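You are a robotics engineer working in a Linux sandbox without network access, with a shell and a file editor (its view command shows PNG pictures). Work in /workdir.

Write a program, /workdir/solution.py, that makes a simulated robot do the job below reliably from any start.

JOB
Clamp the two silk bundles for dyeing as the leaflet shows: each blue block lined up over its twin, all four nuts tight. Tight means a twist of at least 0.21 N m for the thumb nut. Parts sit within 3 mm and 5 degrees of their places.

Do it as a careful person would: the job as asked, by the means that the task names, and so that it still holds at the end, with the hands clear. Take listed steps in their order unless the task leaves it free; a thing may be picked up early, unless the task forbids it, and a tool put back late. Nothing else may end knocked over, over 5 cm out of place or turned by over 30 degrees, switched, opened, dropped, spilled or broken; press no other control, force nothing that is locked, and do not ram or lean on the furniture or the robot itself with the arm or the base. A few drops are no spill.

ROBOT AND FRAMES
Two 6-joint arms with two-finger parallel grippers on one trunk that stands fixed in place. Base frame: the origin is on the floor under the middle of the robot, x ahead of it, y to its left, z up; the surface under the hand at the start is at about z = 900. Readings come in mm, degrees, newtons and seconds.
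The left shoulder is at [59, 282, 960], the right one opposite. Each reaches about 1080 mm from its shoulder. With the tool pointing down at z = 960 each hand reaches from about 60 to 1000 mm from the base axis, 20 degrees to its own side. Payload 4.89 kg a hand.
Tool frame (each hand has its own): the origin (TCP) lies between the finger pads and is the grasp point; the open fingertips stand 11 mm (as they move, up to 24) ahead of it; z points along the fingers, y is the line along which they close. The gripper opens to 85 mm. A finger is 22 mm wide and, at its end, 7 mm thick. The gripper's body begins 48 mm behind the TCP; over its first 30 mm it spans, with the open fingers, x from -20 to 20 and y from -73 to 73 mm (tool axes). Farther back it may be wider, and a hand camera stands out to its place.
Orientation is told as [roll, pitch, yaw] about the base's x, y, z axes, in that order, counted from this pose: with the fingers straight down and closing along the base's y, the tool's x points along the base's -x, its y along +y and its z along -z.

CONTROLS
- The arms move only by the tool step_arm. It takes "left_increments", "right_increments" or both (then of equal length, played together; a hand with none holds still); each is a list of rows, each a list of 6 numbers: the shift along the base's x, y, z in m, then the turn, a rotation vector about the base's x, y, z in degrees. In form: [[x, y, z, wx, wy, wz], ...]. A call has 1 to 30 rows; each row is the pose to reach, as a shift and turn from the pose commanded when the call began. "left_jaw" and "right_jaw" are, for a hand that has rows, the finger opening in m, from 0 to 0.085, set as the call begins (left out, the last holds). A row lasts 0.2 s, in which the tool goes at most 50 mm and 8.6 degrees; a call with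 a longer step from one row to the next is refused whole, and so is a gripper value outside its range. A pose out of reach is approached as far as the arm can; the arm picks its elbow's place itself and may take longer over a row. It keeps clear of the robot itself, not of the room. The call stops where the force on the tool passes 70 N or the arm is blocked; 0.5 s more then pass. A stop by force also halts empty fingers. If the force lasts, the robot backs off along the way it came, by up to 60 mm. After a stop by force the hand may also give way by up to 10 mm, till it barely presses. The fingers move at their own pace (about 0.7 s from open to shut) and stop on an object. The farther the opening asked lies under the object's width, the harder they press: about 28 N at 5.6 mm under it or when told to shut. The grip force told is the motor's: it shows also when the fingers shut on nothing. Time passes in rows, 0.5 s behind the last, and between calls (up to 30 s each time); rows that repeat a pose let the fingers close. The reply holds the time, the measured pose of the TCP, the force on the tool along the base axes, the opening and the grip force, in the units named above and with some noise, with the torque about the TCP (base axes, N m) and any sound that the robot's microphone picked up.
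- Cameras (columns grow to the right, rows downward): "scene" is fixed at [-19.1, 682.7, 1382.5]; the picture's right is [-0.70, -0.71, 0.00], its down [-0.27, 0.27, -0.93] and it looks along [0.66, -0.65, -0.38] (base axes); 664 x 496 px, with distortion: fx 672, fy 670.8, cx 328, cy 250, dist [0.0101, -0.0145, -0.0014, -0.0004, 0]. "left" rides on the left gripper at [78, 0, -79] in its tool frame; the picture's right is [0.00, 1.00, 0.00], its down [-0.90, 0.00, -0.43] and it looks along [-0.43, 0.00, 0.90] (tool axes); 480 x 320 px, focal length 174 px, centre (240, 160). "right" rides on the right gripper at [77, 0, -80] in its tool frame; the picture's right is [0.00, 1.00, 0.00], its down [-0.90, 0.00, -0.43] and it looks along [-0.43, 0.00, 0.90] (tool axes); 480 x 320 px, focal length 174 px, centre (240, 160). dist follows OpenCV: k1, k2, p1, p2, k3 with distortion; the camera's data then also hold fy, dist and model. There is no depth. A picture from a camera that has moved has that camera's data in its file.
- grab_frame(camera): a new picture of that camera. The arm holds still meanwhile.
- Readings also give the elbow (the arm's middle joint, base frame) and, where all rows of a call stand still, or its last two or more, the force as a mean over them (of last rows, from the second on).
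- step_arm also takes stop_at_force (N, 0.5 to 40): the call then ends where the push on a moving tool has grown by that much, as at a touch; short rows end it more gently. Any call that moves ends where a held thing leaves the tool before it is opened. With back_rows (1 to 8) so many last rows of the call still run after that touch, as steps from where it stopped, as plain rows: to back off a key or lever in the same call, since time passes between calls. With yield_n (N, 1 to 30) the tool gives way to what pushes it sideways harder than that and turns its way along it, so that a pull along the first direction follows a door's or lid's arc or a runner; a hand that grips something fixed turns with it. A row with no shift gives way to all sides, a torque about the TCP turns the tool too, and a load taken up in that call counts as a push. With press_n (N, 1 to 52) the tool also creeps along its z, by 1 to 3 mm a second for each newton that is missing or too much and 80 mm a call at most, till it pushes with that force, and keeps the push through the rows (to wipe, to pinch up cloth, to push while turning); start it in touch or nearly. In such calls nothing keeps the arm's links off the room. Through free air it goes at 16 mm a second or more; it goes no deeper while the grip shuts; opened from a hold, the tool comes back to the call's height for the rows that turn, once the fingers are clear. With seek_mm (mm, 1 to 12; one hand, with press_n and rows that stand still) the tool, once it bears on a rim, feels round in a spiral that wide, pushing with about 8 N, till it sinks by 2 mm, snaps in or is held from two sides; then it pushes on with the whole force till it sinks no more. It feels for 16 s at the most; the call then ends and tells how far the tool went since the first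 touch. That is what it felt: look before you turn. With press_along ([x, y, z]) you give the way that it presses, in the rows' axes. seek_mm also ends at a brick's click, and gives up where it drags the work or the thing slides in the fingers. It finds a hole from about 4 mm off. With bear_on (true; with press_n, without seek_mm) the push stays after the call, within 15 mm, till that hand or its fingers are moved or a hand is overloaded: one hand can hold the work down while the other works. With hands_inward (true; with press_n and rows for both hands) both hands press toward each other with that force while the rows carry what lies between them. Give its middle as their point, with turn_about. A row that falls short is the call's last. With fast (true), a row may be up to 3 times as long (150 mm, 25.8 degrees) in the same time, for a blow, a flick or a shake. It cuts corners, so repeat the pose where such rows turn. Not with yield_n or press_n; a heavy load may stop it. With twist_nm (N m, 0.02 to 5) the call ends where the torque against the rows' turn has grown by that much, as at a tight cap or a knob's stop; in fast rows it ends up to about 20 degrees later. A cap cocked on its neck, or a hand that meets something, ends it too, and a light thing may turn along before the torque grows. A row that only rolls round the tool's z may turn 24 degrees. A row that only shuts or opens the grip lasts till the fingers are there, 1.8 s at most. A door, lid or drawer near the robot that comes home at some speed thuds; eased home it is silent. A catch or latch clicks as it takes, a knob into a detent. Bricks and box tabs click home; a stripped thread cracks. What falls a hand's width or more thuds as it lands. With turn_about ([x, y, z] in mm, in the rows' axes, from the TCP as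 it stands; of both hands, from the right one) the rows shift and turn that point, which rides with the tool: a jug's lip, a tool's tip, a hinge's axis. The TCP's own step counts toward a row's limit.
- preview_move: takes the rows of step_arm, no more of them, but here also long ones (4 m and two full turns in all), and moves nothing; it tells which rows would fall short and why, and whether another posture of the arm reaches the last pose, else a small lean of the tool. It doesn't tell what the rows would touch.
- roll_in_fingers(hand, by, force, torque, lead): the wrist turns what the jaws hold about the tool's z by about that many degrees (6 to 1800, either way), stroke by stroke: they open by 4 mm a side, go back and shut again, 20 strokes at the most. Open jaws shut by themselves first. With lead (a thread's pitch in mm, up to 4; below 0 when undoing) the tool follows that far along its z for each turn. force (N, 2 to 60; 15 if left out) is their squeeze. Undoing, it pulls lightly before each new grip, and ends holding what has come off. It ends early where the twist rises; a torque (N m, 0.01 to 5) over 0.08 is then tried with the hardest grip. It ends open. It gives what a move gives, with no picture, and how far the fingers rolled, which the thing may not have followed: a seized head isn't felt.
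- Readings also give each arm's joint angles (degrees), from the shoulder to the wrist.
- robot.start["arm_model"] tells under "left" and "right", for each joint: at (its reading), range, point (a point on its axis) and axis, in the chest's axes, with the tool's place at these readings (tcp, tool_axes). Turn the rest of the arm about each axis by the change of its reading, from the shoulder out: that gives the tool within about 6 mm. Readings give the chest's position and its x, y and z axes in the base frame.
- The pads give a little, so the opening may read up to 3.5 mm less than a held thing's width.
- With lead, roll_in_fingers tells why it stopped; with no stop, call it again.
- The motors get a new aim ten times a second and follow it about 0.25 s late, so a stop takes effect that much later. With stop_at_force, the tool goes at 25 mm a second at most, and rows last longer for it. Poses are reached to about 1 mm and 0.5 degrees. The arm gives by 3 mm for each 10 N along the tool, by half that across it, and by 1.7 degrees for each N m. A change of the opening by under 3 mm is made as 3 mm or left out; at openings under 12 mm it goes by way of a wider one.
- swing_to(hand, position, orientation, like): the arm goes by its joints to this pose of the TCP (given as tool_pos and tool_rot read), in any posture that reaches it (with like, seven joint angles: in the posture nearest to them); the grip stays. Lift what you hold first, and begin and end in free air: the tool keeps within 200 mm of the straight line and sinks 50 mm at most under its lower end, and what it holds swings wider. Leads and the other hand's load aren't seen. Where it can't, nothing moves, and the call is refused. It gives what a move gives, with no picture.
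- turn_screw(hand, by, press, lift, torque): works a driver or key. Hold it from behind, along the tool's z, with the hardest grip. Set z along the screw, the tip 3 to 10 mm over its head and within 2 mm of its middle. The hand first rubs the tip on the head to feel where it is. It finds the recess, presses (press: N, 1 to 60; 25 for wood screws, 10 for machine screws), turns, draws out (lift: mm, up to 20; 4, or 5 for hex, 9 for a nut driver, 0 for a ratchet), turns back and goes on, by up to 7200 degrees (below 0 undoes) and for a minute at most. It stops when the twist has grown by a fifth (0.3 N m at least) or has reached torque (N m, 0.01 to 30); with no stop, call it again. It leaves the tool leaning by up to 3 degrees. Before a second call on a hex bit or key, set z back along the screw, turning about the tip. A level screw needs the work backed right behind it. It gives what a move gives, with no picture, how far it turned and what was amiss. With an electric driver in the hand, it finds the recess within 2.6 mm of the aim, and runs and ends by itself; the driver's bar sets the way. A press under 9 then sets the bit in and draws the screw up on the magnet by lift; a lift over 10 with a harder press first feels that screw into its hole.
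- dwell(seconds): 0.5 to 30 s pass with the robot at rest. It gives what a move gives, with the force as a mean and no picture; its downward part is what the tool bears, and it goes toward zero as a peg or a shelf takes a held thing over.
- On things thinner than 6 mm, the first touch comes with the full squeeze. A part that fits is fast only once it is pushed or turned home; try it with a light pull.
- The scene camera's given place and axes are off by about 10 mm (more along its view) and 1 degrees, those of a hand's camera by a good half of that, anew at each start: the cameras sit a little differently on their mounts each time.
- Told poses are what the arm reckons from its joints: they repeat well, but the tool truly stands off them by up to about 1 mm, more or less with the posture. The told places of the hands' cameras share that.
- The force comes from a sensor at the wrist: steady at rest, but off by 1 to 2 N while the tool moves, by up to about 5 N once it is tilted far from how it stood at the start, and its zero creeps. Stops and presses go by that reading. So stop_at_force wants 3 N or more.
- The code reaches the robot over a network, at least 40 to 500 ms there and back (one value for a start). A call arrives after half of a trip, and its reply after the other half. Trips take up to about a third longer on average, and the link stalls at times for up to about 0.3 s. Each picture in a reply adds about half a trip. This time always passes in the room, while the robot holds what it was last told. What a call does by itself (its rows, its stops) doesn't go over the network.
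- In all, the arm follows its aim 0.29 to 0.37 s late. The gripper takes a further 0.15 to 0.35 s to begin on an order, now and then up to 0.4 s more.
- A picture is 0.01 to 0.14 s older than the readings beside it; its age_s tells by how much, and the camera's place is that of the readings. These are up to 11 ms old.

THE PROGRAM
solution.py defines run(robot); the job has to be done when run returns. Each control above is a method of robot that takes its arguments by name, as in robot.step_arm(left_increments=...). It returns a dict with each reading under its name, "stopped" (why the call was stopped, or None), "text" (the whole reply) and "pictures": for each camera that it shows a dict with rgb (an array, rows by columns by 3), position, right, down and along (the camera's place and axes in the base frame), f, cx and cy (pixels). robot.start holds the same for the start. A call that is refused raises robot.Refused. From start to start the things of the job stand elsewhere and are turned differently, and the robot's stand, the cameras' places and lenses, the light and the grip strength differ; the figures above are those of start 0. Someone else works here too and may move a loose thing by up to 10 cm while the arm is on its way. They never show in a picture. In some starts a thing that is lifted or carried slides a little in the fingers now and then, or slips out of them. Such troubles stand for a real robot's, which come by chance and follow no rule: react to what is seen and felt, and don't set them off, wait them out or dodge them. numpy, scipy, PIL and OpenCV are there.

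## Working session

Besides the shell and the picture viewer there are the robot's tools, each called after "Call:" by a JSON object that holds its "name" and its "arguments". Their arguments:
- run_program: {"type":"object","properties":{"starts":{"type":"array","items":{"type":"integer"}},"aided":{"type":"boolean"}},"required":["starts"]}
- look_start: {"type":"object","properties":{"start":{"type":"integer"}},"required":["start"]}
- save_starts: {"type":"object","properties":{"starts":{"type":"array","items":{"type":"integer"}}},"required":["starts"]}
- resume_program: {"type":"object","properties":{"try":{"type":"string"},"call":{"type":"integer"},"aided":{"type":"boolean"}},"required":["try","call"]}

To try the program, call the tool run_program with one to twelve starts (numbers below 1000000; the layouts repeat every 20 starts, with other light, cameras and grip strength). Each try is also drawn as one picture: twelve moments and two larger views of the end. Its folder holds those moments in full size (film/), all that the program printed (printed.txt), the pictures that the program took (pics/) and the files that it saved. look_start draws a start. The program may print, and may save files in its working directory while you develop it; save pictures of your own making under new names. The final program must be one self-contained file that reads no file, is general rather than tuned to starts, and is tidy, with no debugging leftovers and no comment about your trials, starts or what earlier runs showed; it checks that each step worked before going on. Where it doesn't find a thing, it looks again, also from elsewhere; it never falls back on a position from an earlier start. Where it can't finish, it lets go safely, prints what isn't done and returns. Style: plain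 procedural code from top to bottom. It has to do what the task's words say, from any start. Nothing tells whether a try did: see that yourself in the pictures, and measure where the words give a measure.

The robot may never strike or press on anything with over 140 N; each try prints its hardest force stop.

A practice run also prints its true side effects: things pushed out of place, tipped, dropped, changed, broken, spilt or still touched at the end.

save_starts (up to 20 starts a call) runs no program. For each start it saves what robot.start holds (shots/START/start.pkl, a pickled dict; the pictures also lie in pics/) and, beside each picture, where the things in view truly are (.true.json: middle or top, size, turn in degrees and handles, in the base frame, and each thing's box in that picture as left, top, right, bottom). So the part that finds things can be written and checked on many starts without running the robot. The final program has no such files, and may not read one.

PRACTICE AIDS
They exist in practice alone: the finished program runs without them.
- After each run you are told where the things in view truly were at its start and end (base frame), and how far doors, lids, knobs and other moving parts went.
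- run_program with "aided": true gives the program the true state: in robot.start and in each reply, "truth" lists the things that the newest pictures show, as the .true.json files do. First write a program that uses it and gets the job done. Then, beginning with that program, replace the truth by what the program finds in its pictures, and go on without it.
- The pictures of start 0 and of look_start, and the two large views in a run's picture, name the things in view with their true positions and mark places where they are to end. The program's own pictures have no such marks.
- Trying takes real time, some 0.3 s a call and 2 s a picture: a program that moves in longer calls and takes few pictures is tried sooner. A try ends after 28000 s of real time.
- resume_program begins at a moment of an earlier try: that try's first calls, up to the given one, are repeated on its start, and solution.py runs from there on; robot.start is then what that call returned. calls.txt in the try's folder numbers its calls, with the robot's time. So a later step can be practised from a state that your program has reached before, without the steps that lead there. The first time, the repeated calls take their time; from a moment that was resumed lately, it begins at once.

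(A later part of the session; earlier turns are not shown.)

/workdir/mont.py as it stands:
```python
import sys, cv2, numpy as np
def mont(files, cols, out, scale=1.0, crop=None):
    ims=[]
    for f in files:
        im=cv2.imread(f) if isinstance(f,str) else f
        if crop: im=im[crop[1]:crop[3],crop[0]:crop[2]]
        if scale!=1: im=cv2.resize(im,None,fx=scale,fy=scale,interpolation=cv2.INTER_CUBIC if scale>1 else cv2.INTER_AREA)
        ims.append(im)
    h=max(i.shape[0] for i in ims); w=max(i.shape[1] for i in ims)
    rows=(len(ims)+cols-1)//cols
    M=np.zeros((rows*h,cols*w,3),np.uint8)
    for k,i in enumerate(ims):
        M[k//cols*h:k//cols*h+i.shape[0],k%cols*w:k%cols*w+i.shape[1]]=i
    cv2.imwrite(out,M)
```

```bash
cd /workdir; cat > lib0.py <<'E'
import numpy as np, cv2, pickle
from scipy.spatial.transform import Rotation as Rot
S={}
def pose(h):
    r=S['r']; return np.array(r[h+'_tool_pos'],float), Rot.from_euler('xyz',r[h+'_tool_rot'],degrees=True)
def note(r,h=None,tag=''):
    S['r']=r
    if h: print(tag,r['time'],r[h+'_tool_pos'],r[h+'_tool_rot'],'F',r[h+'_wrist_force'],'T',r[h+'_torque'],'w',r[h+'_width'],r[h+'_gripper_force'],r['stopped'])
    return r
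def go(robot,h,p,rpy=(0,0,0),jaw=None,step=40,hold=1,**kw):
    p0,R0=pose(h); R1=Rot.from_euler('xyz',rpy,degrees=True)
    d=np.array(p,float)-p0; w=(R1*R0.inv()).as_rotvec(degrees=True)
    n=int(max(1,np.ceil(np.linalg.norm(d)/step),np.ceil(np.linalg.norm(w)/8)))
    rows=[list(np.r_[d*k/n/1000,w*k/n]) for k in range(1,n+1)]
    rows+= [rows[-1]]*hold
    a={h+'_increments':rows}
    if jaw is not None: a[h+'_jaw']=jaw/1000
    return note(robot.step_arm(**a,**kw),h,'go')
def snap(robot,h,name):
    r=robot.grab_frame(camera=h)
    pic=r['pictures'][h]
    pickle.dump((pic,{k:v for k,v in r.items() if k!='pictures'}),open(name+'.pkl','wb'))
    cv2.imwrite(name+'.png',pic['rgb'][:,:,::-1])
    return r
E
cat lib0.py > solution.py; cat >> solution.py <<'E'
def run(robot):
    note(robot.start)
    print(robot.start['truth'])
    r=go(robot,'right',[519,-300,1250])
    print(r['text']); print(r.keys()); print(r['pictures'].keys())
    go(robot,'right',[540,-450,1080],(0,-35,0))
    r=snap(robot,'right','leaf0'); print(r['text']); print(r.keys())
    for k,(y,z,x) in enumerate([(-400,1030,570),(-480,1030,570),(-580,1030,570),(-580,970,540),(-460,970,540),(-330,970,540)]):
        go(robot,'right',[x,y,z],(0,-35,0))
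        snap(robot,'right',f'leaf{k+1}')
    go(robot,'right',[450,-330,1200])
    go(robot,'left',[605,70,1100])
    snap(robot,'left','b0')
    go(robot,'left',[680,70,1050],(0,25,0))
    snap(robot,'left','b1')
    go(robot,'left',[605,150,1010])
    snap(robot,'left','b2')
    go(robot,'left',[605,-10,1010])
    snap(robot,'left','b3')
    go(robot,'left',[755,145,1010])
    go(robot,'left',[755,145,950])
    snap(robot,'left','b4')
    go(robot,'left',[734,378,1010])
    go(robot,'left',[734,378,940])
    snap(robot,'left','b5')
    go(robot,'left',[551,287,1010])
    go(robot,'left',[551,287,945])
    snap(robot,'left','b6')
    go(robot,'left',[551,287,1100])
E
```

```text
(no output)
```

Call:
{"name": "run_program", "arguments": {"starts": [0], "aided": true}}

```text
start 0: the program ran to its end; ended at 44 s after 34 calls; force stops 0; side effects: none; picture: runs/003_start0/film.png
truly, at the start (base frame, mm): dye clamp base middle [605.0, 70.0, 936.0], turned -90.0 degrees; white silk bundle middle [583.0, -147.0, 907.0], turned -20.0 degrees; round resist block middle [694.0, -171.0, 907.0], turned -180.0 degrees; clamp bar middle [755.0, 145.0, 906.0], turned -90.0 degrees; yellow silk bundle middle [551.0, 287.0, 907.0], turned 159.0 degrees; square resist block middle [721.0, 285.0, 907.0], turned -161.0 degrees; clamp bar middle [750.0, -63.0, 906.0], turned -95.0 degrees; thumb nut middle [734.0, 378.0, 908.0], turned 92.0 degrees; thumb nut middle [520.0, 162.0, 908.0], turned -93.0 degrees; thumb nut middle [692.0, 180.0, 908.0], turned 97.0 degrees; thumb nut middle [700.0, -1.0, 908.0], turned -179.0 degrees; dyeing leaflet middle [679.0, -450.0, 1033.0], turned -90.0 degrees
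truly, at the end (base frame, mm): dye clamp base middle [605.0, 70.0, 936.0], turned -90.0 degrees; white silk bundle middle [583.0, -147.0, 907.0], turned -20.0 degrees; round resist block middle [694.0, -171.0, 907.0], turned -180.0 degrees; clamp bar middle [755.0, 145.0, 906.0], turned -90.0 degrees; yellow silk bundle middle [551.0, 287.0, 907.0], turned 159.0 degrees; square resist block middle [721.0, 285.0, 907.0], turned -161.0 degrees; clamp bar middle [750.0, -63.0, 906.0], turned -95.0 degrees; thumb nut middle [734.0, 378.0, 908.0], turned 92.0 degrees; thumb nut middle [520.0, 162.0, 908.0], turned -93.0 degrees; thumb nut middle [692.0, 180.0, 908.0], turned 97.0 degrees; thumb nut middle [700.0, -1.0, 908.0], turned -179.0 degrees; dyeing leaflet middle [679.0, -450.0, 1033.0], turned -90.0 degrees
'text', 'time', 'left_tool_pos', 'left_tool_rot', 'left_wrist_force', 'left_torque', 'left_width', 'left_gripper_force', 'left_joint angles', 'left_elbow', 'right_tool_pos', 'right_tool_rot', 'right_wrist_force', 'right_torque', 'right_width', 'right_gripper_force', 'right_joint angles', 'right_elbow', "right joints allow a turn about the tool's z of", 'chest position', 'chest axes', 'truth', 'pictures'])
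dict_keys([])
go 3.9 [540.2, -449.9, 1080.2] [0.0, -34.7, -0.2] F [0.3, 1.9, -1.7] T [-0.17, -0.04, -0.16] w 85.1 0.1 None
taken
dict_keys(['stopped', 'text', 'taken', 'truth', 'pictures'])
go 5.8 [569.9, -400.2, 1030.3] [-0.1, -35.3, 0.3] F [0.8, 1.4, -1.7] T [-0.12, 0.0, -0.12] w 85.1 0.0 None
go 7.7 [570.5, -479.8, 1030.3] [0.4, -35.0, -0.4] F [0.2, 2.1, -2.0] T [-0.19, -0.08, -0.18] w 85.1 0.0 None
go 9.8 [569.5, -580.0, 1029.4] [-0.4, -35.0, 0.2] F [0.5, 2.5, -1.9] T [-0.23, -0.03, -0.22] w 85.1 0.1 None
go 11.9 [540.2, -580.2, 969.6] [0.0, -34.7, 0.0] F [0.6, 1.5, -1.5] T [-0.11, -0.01, -0.11] w 85.1 0.1 None
go 14.3 [539.7, -459.6, 971.0] [0.1, -35.2, 0.3] F [0.7, 1.1, -2.2] T [-0.07, -0.04, -0.11] w 85.1 0.1 None
go 16.6 [540.6, -330.5, 969.3] [0.0, -35.1, -0.2] F [0.4, 1.4, -2.1] T [-0.1, -0.09, -0.13] w 85.1 0.1 None
go 19.5 [449.2, -329.8, 1200.5] [-0.1, -0.1, -0.2] F [0.3, 0.1, 0.3] T [-0.02, 0.03, -0.02] w 85.1 0.2 None
go 22.0 [605.0, 69.6, 1099.8] [0.0, -0.1, -0.2] F [-0.2, 0.2, -0.3] T [-0.02, -0.02, 0.01] w 85.1 0.1 None
go 24.3 [680.1, 70.4, 1050.1] [0.0, 25.1, 0.2] F [-0.1, 0.1, -0.1] T [0.01, -0.01, -0.01] w 85.1 0.2 None
go 26.6 [604.3, 150.1, 1009.8] [-0.1, 0.1, 0.2] F [0.1, -0.5, 0.3] T [0.1, 0.01, 0.0] w 85.1 0.1 None
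go 29.1 [605.4, -10.7, 1010.3] [0.2, -0.2, -0.3] F [0.0, 0.1, -0.3] T [0.0, -0.01, 0.02] w 85.1 0.2 None
go 31.8 [755.4, 145.4, 1009.9] [-0.1, 0.1, 0.1] F [0.1, -0.4, -0.6] T [0.05, 0.0, 0.01] w 85.1 0.1 None
go 33.3 [754.8, 145.0, 949.7] [0.0, 0.1, 0.0] F [0.0, -0.2, 0.1] T [0.04, -0.01, 0.01] w 85.1 0.0 None
go 36.3 [733.8, 378.5, 1010.1] [0.0, 0.1, 0.1] F [0.1, -0.5, 0.0] T [0.08, 0.0, 0.0] w 85.1 0.0 None
go 37.8 [733.8, 377.6, 940.8] [0.0, 0.0, 0.0] F [-0.3, 0.2, 0.2] T [-0.02, -0.05, 0.01] w 85.1 0.0 None
go 40.5 [551.8, 287.2, 1009.1] [0.0, -0.2, 0.0] F [0.0, 0.2, -0.3] T [0.0, 0.0, -0.01] w 85.1 0.1 None
go 42.0 [550.7, 286.8, 945.4] [0.0, -0.2, 0.0] F [-0.2, 0.1, 0.5] T [-0.01, -0.02, 0.01] w 85.1 0.0 None
go 44.3 [550.9, 286.8, 1100.2] [0.0, 0.2, 0.0] F [0.0, 0.0, -0.6] T [0.01, 0.01, -0.02] w 85.1 0.1 None
```

```bash
cd /workdir; ls runs/003_start0 runs/003_start0/*/; head -c 3000 runs/003_start0/printed.txt; cat runs/003_start0/calls.txt | head; python3 -c "
from mont import *
import glob
d='runs/003_start0/'
f=sorted(glob.glob(d+'**/leaf*.png',recursive=True))
mont([cv2.imread(x)[::-1,::-1] for x in f[1:]],2,'v/a.png',2)
f=sorted(glob.glob(d+'**/b?.png',recursive=True))
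mont([cv2.imread(x) for x in f[1:]],2,'v/b.png',2)
"
```

```text
runs/003_start0:
b0.pkl
b0.png
b1.pkl
b1.png
b2.pkl
b2.png
b3.pkl
b3.png
b4.pkl
b4.png
b5.pkl
b5.png
b6.pkl
b6.png
calls.txt
film
film.png
leaf0.pkl
leaf0.png
leaf1.pkl
leaf1.png
leaf2.pkl
leaf2.png
leaf3.pkl
leaf3.png
leaf4.pkl
leaf4.png
leaf5.pkl
leaf5.png
leaf6.pkl
leaf6.png
pics
printed.txt
solution.py

runs/003_start0/film/:
00_0s.png
01_6s.png
02_6s.png
03_12s.png
04_19s.png
05_25s.png
06_25s.png
07_32s.png
08_38s.png
09_44s.png
10_44s.png
11_44s.png

runs/003_start0/pics/:
000_left.json
000_left.png
000_right.json
000_right.png
000_scene.json
000_scene.png
003_right.json
003_right.png
006_right.json
006_right.png
008_right.json
008_right.png
010_right.json
010_right.png
013_right.json
013_right.png
015_right.json
015_right.png
017_right.json
017_right.png
021_left.json
021_left.png
023_left.json
023_left.png
026_left.json
026_left.png
028_left.json
028_left.png
032_left.json
032_left.png
036_left.json
036_left.png
039_left.json
039_left.png
[{'name': 'dye clamp base', 'centre': [605.0, 70.0, 936.0], 'size': [320.0, 100.0, 73.0], 'yaw': -90.0, 'tilt': 0, 'foot_top_z': [900.0, 973.0]}, {'name': 'white silk bundle', 'centre': [583.0, -147.0, 907.0], 'size': [70.0, 56.0, 14.0], 'yaw': -20.0, 'tilt': 0, 'foot_top_z': [900.0, 914.0]}, {'name': 'round resist block', 'centre': [694.0, -171.0, 907.0], 'size': [44.0, 44.0, 15.0], 'yaw': -180.0, 'tilt': 0, 'foot_top_z': [900.0, 915.0]}, {'name': 'clamp bar', 'centre': [755.0, 145.0, 906.0], 'size': [128.0, 24.0, 12.0], 'yaw': -90.0, 'tilt': 0, 'foot_top_z': [900.0, 912.0]}, {'name': 'yellow silk bundle', 'centre': [551.0, 287.0, 907.0], 'size': [70.0, 56.0, 14.0], 'yaw': 159.0, 'tilt': 0, 'foot_top_z': [900.0, 914.0]}, {'name': 'square resist block', 'centre':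 [721.0, 285.0, 907.0], 'size': [51.0, 51.0, 15.0], 'yaw': -161.0, 'tilt': 0, 'foot_top_z': [900.0, 915.0]}, {'name': 'clamp bar', 'centre': [750.0, -63.0, 906.0], 'size': [128.0, 24.0, 12.0], 'yaw': -95.0, 'tilt': 0, 'foot_top_z': [900.0, 912.0]}, {'name': 'thumb nut', 'centre': [734.0, 378.0, 908.0], 'size': [30.0, 30.0, 16.0], 'yaw': 92.0, 'tilt': 0, 'foot_top_z': [900.0, 916.0]}, {'name': 'thumb nut', 'centre': [520.0, 162.0, 908.0], 'size': [30.0, 30.0, 16.0], 'yaw': -93.0, 'tilt': 0, 'foot_top_z': [900.0, 916.0]}, {'name': 'thumb nut', 'centre': [692.0, 180.0, 908.0], 'size': [30.0, 30.0, 16.0], 'yaw': 97.0, 'tilt': 0, 'foot_top_z': [900.0, 916.0]}, {'name': 'thumb nut', 'centre': [700.0, -1.0, 908.0], 'size': [30.0, 30.0, 16.0], 'yaw': -179.0, 'tilt': 0, 'foot_top_z': [900.0, 916.0]}, {'name': 'dyeing leaflet', 'centre': [679.0, -450.0, 1033.0], 'size': [420.0, 193.0, 265.0], 'yaw': -90.0, 'tilt': 0, 'foot_top_z': [900.0, 1165.0]}]
go 1.6 [518.7, -300.0, 1249.5] [0.1, -0.1, 0.0] F [-0.2, 0.5, 0.3] T [-0.06, -0.02, -0.02] w 85.1 0.1 None
time: 1.6
left_tool_pos: [484.8, 281.5, 1224.3]
left_tool_rot: [0.0, -0.1, -0.2]
left_wrist_force: [0.3, 0.0, 0.1]
left_torque: [0.0, 0.04, 0.0]
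left_width: 85.1
left_gripper_force: 0.0
left_joint angles: [0.6, -7.7, 0.0, 85.2, 77.6, 90.0, 0.5]
left_elbow: [2.9, 413.9, 1381.0]
right_tool_pos: [518.7, -300.0, 1249.5]
right_tool_rot: [0.1, -0.1, 0.0]
right_wrist_force: [-0.2, 0.5, 0.3]
right_torque: [-0.06, -0.02, -0.02]
right_width: 85.1
right_gripper_force: 0.1
right_joint angles: [-1.8, -3.1, 0.0, 77.2, 74.2, 89.9, -1.8]
right_elbow: [37.9, -411.9, 1384.0]
right joints allow a turn about the tool's z of: [170.0, -170.0]
chest position: [-0.0, 0.0, 960.1]
chest axes: [[1.0, 0.0, 0.0], [0.0, 1.0, 0.0], [0.0, 0.0, 1.0]]
dict_keys(['stopped', 'text', 'time', 'left_tool_pos', 'left_tool_rot', 'left_wrist_force', 'left_torque', 'left_width', 'left_gripper_force', 'left_joint angles', 'left_elbow', 'right_tool_pos', 'right_tool_rot', 'right_wrist_force', 'right_torque', 'right_width', 'right_gripper_force', 'right_joint angles', 'right_elbow', "right joints allow a turn about the tool's z of", 'chest position', 'chest axes', 'truth', 'pictures'])
dict_key1 1.6 s step_arm
2 3.9 s step_arm
3 4.2 s grab_frame
4 5.8 s step_arm
5 6.1 s grab_frame
6 7.7 s step_arm
7 8.0 s grab_frame
8 9.8 s step_arm
9 10.1 s grab_frame
10 11.9 s step_arm
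```

View /workdir/v/a.png

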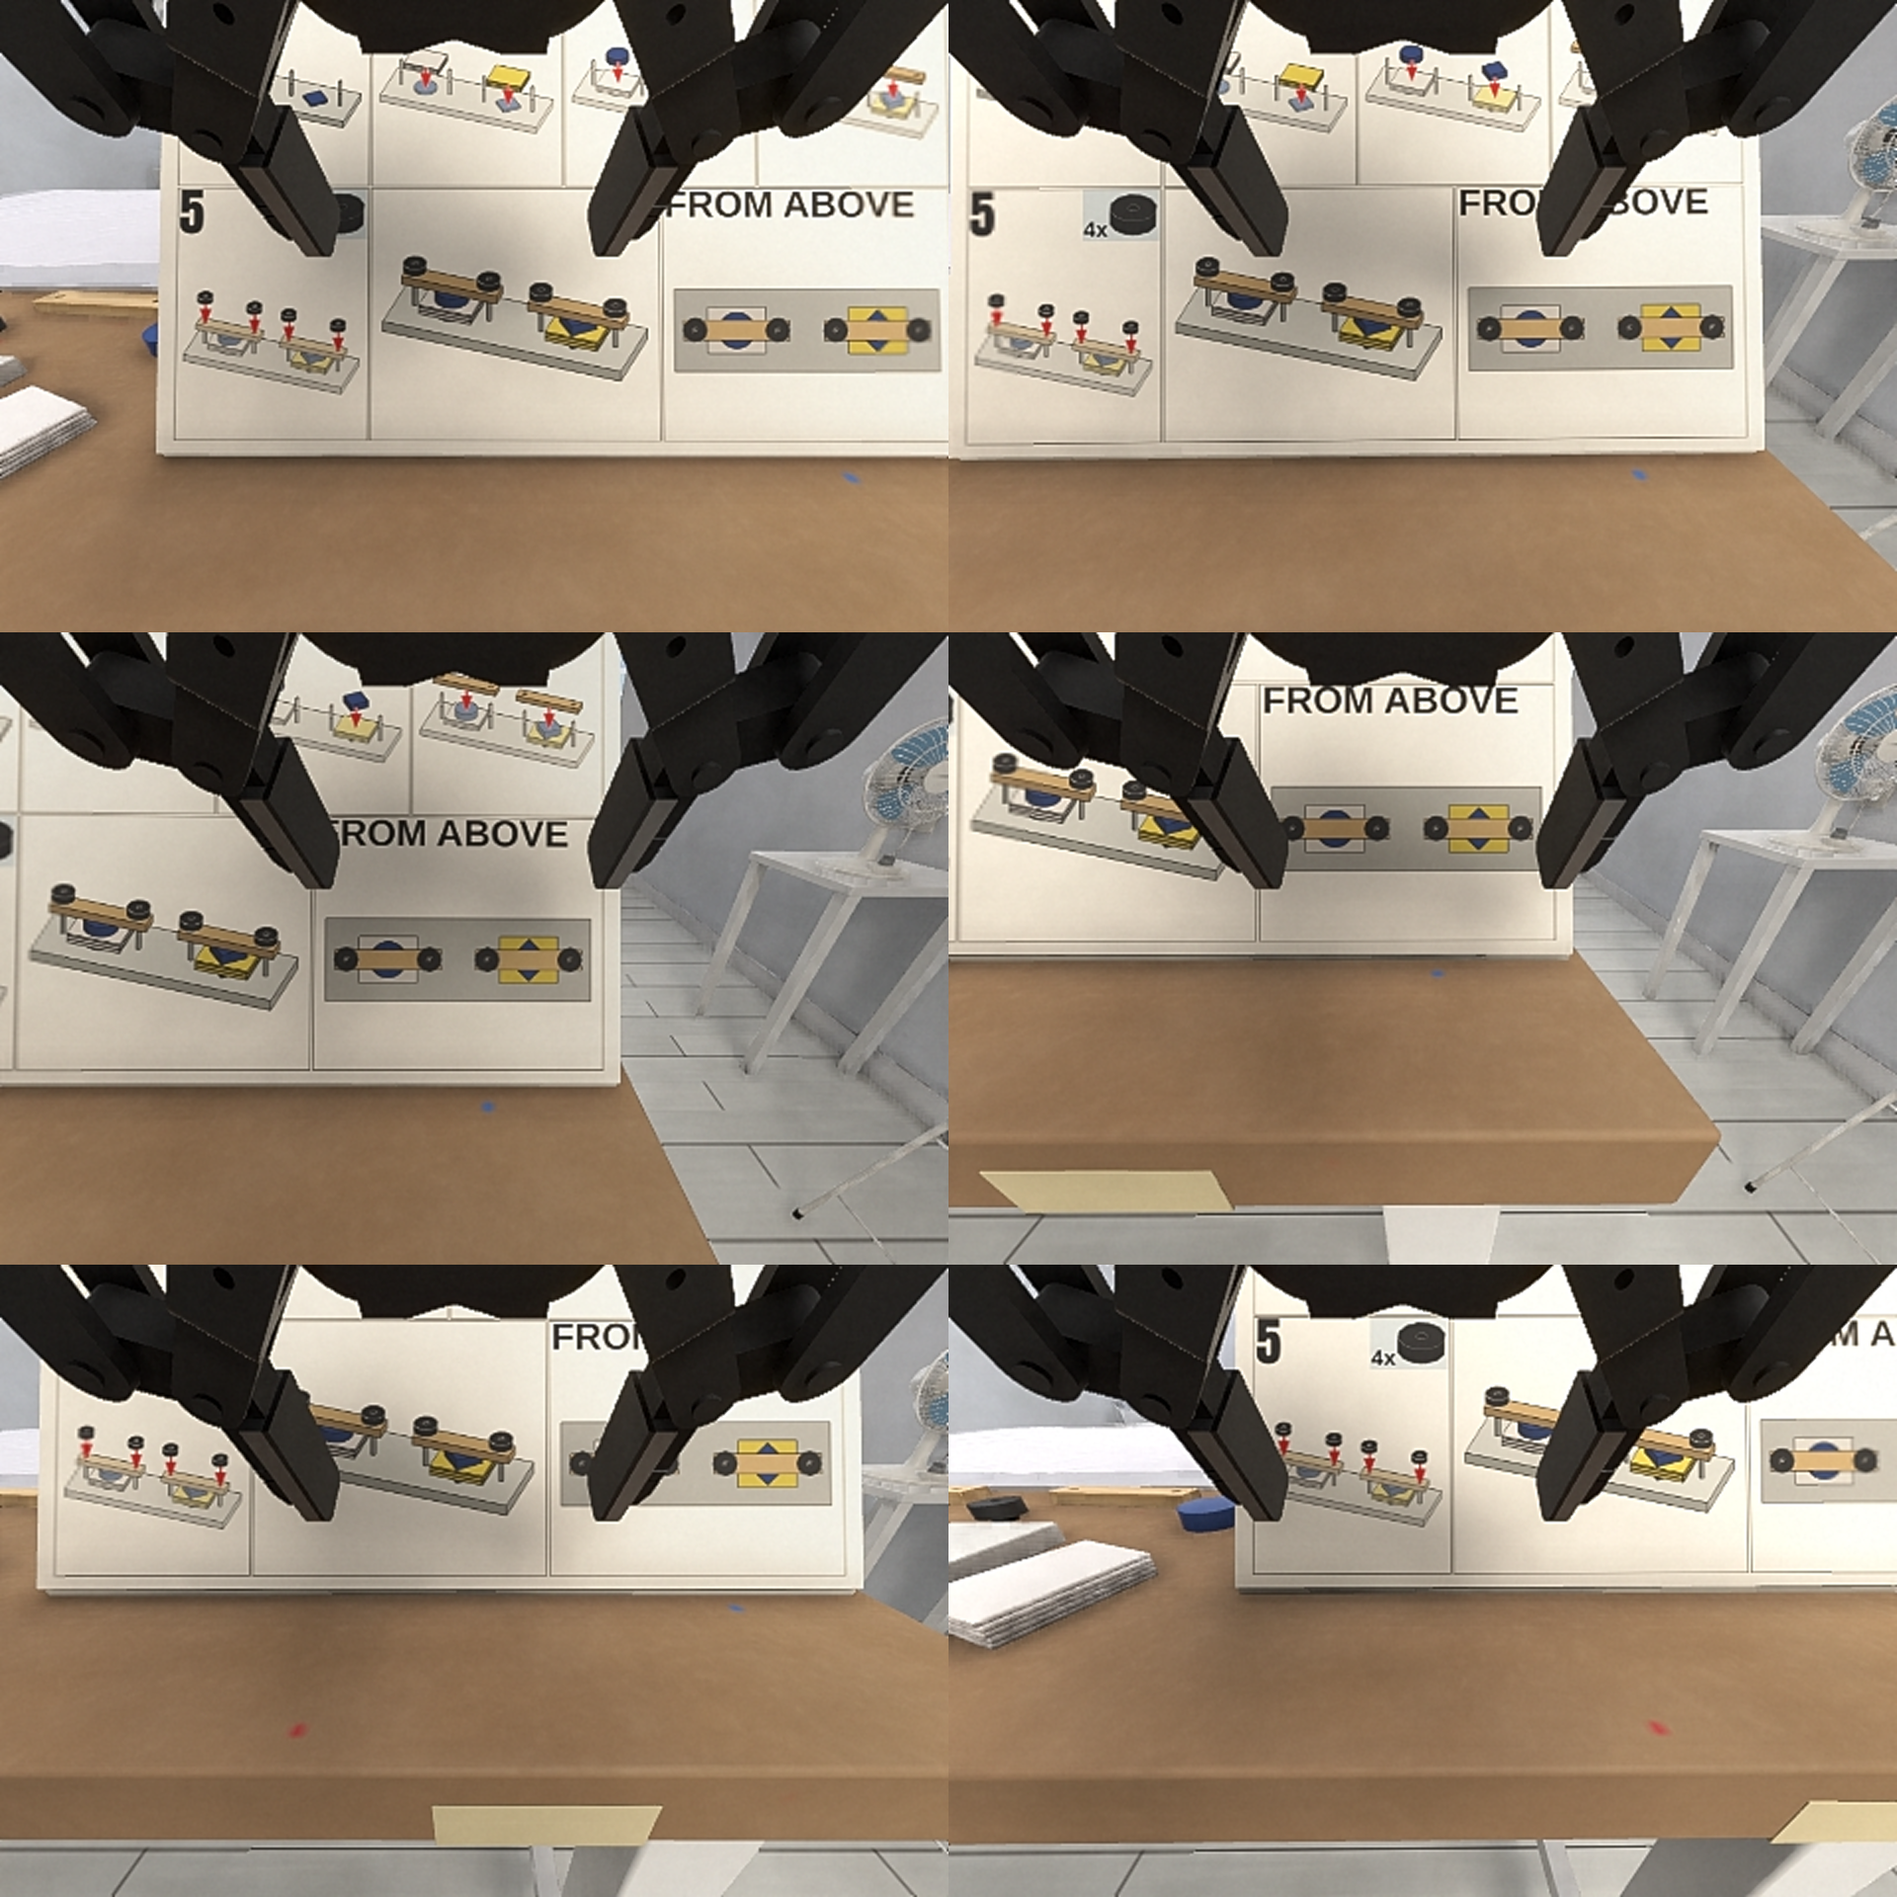

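View /workdir/v/b.png

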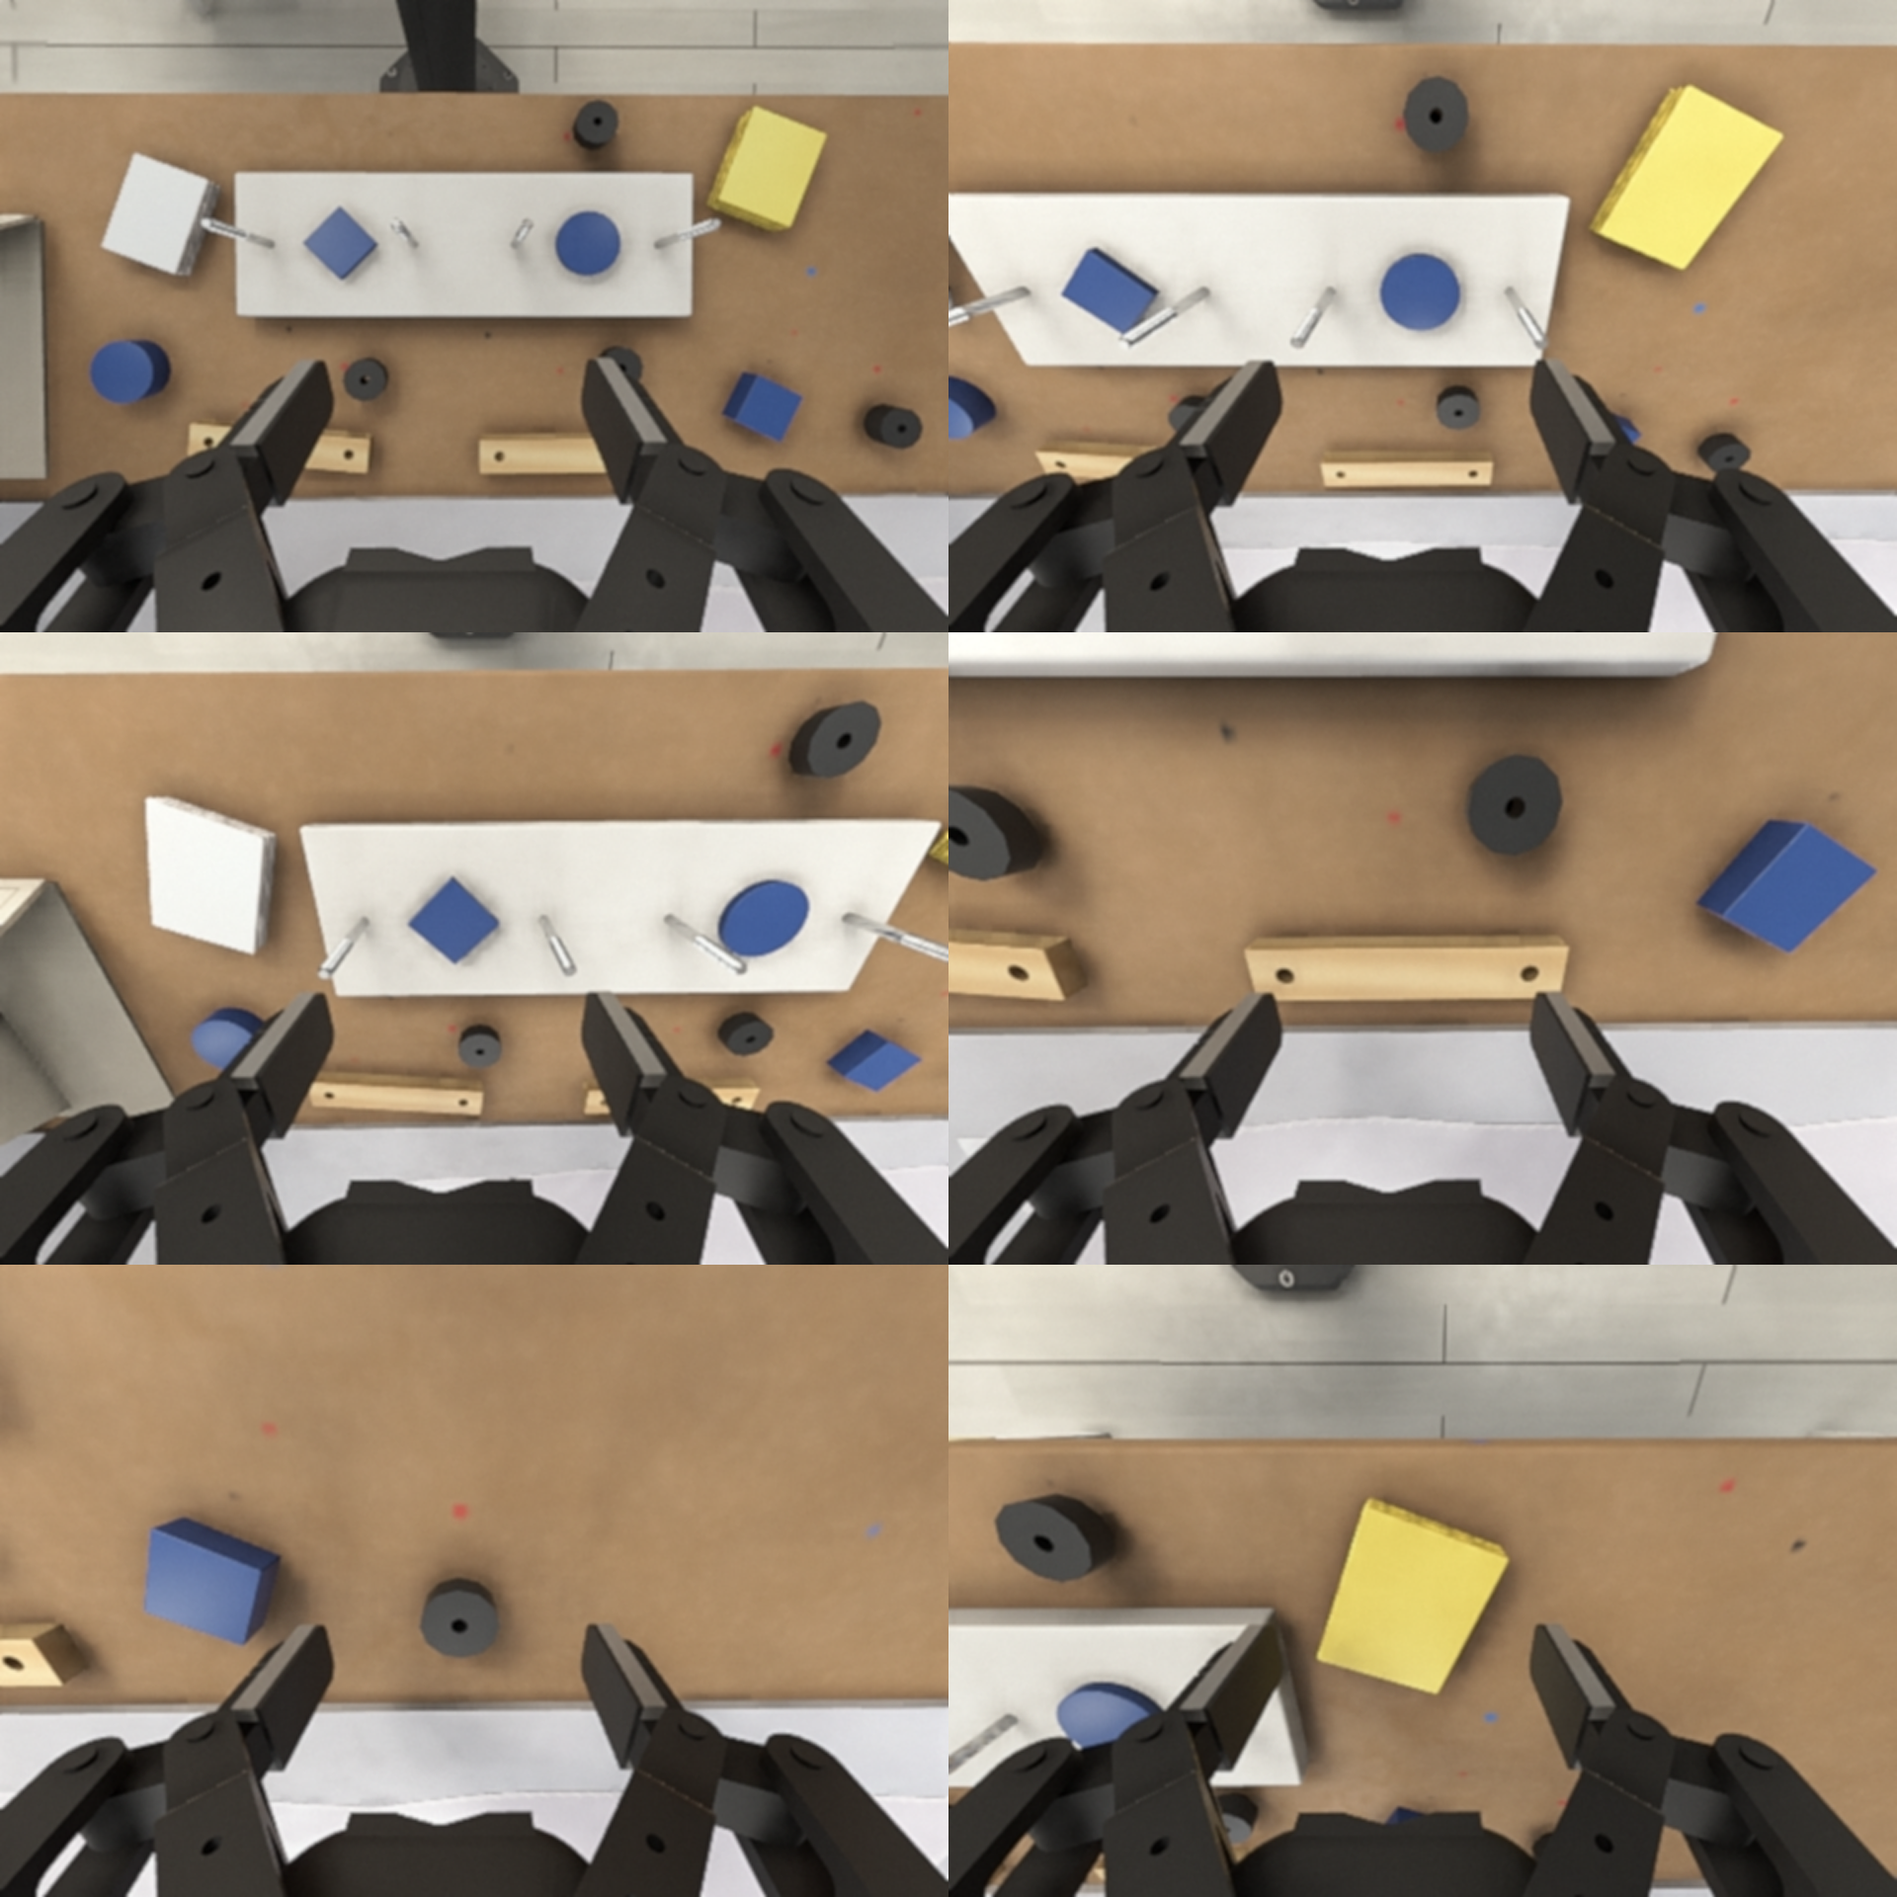

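```bash
cd /workdir; python3 -c "
from mont import *
mont([f'shots/{i}/pics/000_left.png' for i in range(20)],4,'v/a.png',1,(0,60,480,260))
mont([f'shots/{i}/pics/000_right.png' for i in range(20)],4,'v/b.png',1,(0,60,480,260))
import pickle
for i in range(20):
    s=pickle.load(open(f'shots/{i}/start.pkl','rb'))
    for h in ('left','right'):
        p=s['pictures'][h]
        print(i,h,p['rgb'].shape,{k:v for k,v in p.items() if k not in('rgb','position','right','down','along')}, np.round(np.array(p['position'])-s[h+'_tool_pos'],1), np.round(p['along'],3))
"
```

```text
0 left (320, 480, 3) {'f': 173.5, 'cx': 240.0, 'cy': 160.0, 'age_s': 0.044} [-78.3   0.7  79.5] [ 0.432 -0.001 -0.902]
0 right (320, 480, 3) {'f': 173.5, 'cx': 240.0, 'cy': 160.0, 'age_s': 0.036} [-76.9   0.   79.7] [ 0.431  0.001 -0.902]
1 left (320, 480, 3) {'f': 173.5, 'cx': 240.0, 'cy': 160.0, 'age_s': 0.027} [-76.8   0.   80.5] [ 0.43   0.    -0.903]
1 right (320, 480, 3) {'f': 173.5, 'cx': 240.0, 'cy': 160.0, 'age_s': 0.034} [-76.5  -0.5  80.2] [ 0.428  0.001 -0.904]
2 left (320, 480, 3) {'f': 173.5, 'cx': 240.0, 'cy': 160.0, 'age_s': 0.019} [-76.3   0.3  80.4] [ 0.43  -0.001 -0.903]
2 right (320, 480, 3) {'f': 173.5, 'cx': 240.0, 'cy': 160.0, 'age_s': 0.026} [-76.6  -0.2  79.9] [ 0.43  -0.001 -0.903]
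3 left (320, 480, 3) {'f': 173.5, 'cx': 240.0, 'cy': 160.0, 'age_s': 0.024} [-77.4  -0.2  80.2] [ 0.432 -0.    -0.902]
3 right (320, 480, 3) {'f': 173.5, 'cx': 240.0, 'cy': 160.0, 'age_s': 0.044} [-77.2   0.2  79.6] [ 0.431 -0.002 -0.902]
4 left (320, 480, 3) {'f': 173.5, 'cx': 240.0, 'cy': 160.0, 'age_s': 0.025} [-77.   -0.6  80.6] [ 0.43  -0.003 -0.903]
4 right (320, 480, 3) {'f': 173.5, 'cx': 240.0, 'cy': 160.0, 'age_s': 0.044} [-77.3   0.1  79.8] [ 0.431 -0.002 -0.902]
5 left (320, 480, 3) {'f': 173.5, 'cx': 240.0, 'cy': 160.0, 'age_s': 0.023} [-76.5  -0.1  80.5] [ 0.431  0.002 -0.902]
5 right (320, 480, 3) {'f': 173.5, 'cx': 240.0, 'cy': 160.0, 'age_s': 0.034} [-77.    0.   79.9] [ 0.43  -0.    -0.903]
6 left (320, 480, 3) {'f': 173.5, 'cx': 240.0, 'cy': 160.0, 'age_s': 0.119} [-76.3  -0.3  80.6] [ 0.43   0.001 -0.903]
6 right (320, 480, 3) {'f': 173.5, 'cx': 240.0, 'cy': 160.0, 'age_s': 0.119} [-77.1  -0.3  79.3] [ 0.432  0.002 -0.902]
7 left (320, 480, 3) {'f': 173.5, 'cx': 240.0, 'cy': 160.0, 'age_s': 0.049} [-77.    0.3  80.2] [ 0.43  -0.002 -0.903]
7 right (320, 480, 3) {'f': 173.5, 'cx': 240.0, 'cy': 160.0, 'age_s': 0.036} [-76.6   0.2  79.6] [ 0.431 -0.001 -0.902]
8 left (320, 480, 3) {'f': 173.5, 'cx': 240.0, 'cy': 160.0, 'age_s': 0.04} [-77.2  -0.2  80.4] [ 0.43   0.001 -0.903]
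8 right (320, 480, 3) {'f': 173.5, 'cx': 240.0, 'cy': 160.0, 'age_s': 0.049} [-77.2   0.   79.7] [ 0.429  0.    -0.903]
9 left (320, 480, 3) {'f': 173.5, 'cx': 240.0, 'cy': 160.0, 'age_s': 0.05} [-77.3   0.5  80.5] [ 0.43   0.001 -0.903]
9 right (320, 480, 3) {'f': 173.5, 'cx': 240.0, 'cy': 160.0, 'age_s': 0.044} [-76.5   0.4  79.8] [ 0.43   0.001 -0.903]
10 left (320, 480, 3) {'f': 173.5, 'cx': 240.0, 'cy': 160.0, 'age_s': 0.027} [-76.3   0.2  80.6] [ 0.43  -0.001 -0.903]
10 right (320, 480, 3) {'f': 173.5, 'cx': 240.0, 'cy': 160.0, 'age_s': 0.04} [-76.8   0.3  79.7] [ 0.432 -0.004 -0.902]
11 left (320, 480, 3) {'f': 173.5, 'cx': 240.0, 'cy': 160.0, 'age_s': 0.05} [-77.3  -0.3  80.6] [ 0.428 -0.    -0.904]
11 right (320, 480, 3) {'f': 173.5, 'cx': 240.0, 'cy': 160.0, 'age_s': 0.039} [-77.5  -0.3  79.4] [ 0.431  0.    -0.902]
12 left (320, 480, 3) {'f': 173.5, 'cx': 240.0, 'cy': 160.0, 'age_s': 0.022} [-76.7  -0.4  80.5] [ 0.431  0.    -0.902]
12 right (320, 480, 3) {'f': 173.5, 'cx': 240.0, 'cy': 160.0, 'age_s': 0.05} [-77.3  -0.2  79.6] [ 0.432 -0.    -0.902]
13 left (320, 480, 3) {'f': 173.5, 'cx': 240.0, 'cy': 160.0, 'age_s': 0.052} [-76.5  -0.5  80.4] [ 0.43  -0.002 -0.903]
13 right (320, 480, 3) {'f': 173.5, 'cx': 240.0, 'cy': 160.0, 'age_s': 0.025} [-76.9  -0.1  79.8] [ 0.43  -0.001 -0.903]
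14 left (320, 480, 3) {'f': 173.5, 'cx': 240.0, 'cy': 160.0, 'age_s': 0.13} [-77.1  -0.6  80.5] [ 0.43   0.001 -0.903]
14 right (320, 480, 3) {'f': 173.5, 'cx': 240.0, 'cy': 160.0, 'age_s': 0.11} [-77.3  -0.2  79.6] [ 0.431  0.001 -0.902]
15 left (320, 480, 3) {'f': 173.5, 'cx': 240.0, 'cy': 160.0, 'age_s': 0.025} [-76.7   0.4  80.5] [ 0.43  -0.    -0.903]
15 right (320, 480, 3) {'f': 173.5, 'cx': 240.0, 'cy': 160.0, 'age_s': 0.046} [-76.4  -0.2  79.7] [ 0.43  -0.    -0.903]
16 left (320, 480, 3) {'f': 173.5, 'cx': 240.0, 'cy': 160.0, 'age_s': 0.026} [-77.3   0.   80.5] [ 0.432  0.001 -0.902]
16 right (320, 480, 3) {'f': 173.5, 'cx': 240.0, 'cy': 160.0, 'age_s': 0.042} [-77.    0.3  79.6] [ 0.433  0.001 -0.901]
17 left (320, 480, 3) {'f': 173.5, 'cx': 240.0, 'cy': 160.0, 'age_s': 0.051} [-76.3  -0.2  80.6] [ 0.432  0.    -0.902]
17 right (320, 480, 3) {'f': 173.5, 'cx': 240.0, 'cy': 160.0, 'age_s': 0.036} [-76.8  -0.2  79.8] [ 0.43  -0.001 -0.903]
18 left (320, 480, 3) {'f': 173.5, 'cx': 240.0, 'cy': 160.0, 'age_s': 0.03} [-76.6  -0.4  80.3] [ 0.431  0.    -0.902]
18 right (320, 480, 3) {'f': 173.5, 'cx': 240.0, 'cy': 160.0, 'age_s': 0.036} [-76.8   0.   79.7] [ 0.432  0.    -0.902]
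19 left (320, 480, 3) {'f': 173.5, 'cx': 240.0, 'cy': 160.0, 'age_s': 0.029} [-77.1   0.   80.4] [ 0.43  -0.    -0.903]
19 right (320, 480, 3) {'f': 173.5, 'cx': 240.0, 'cy': 160.0, 'age_s': 0.046} [-77.    0.3  79.8] [ 0.429 -0.    -0.903]
```

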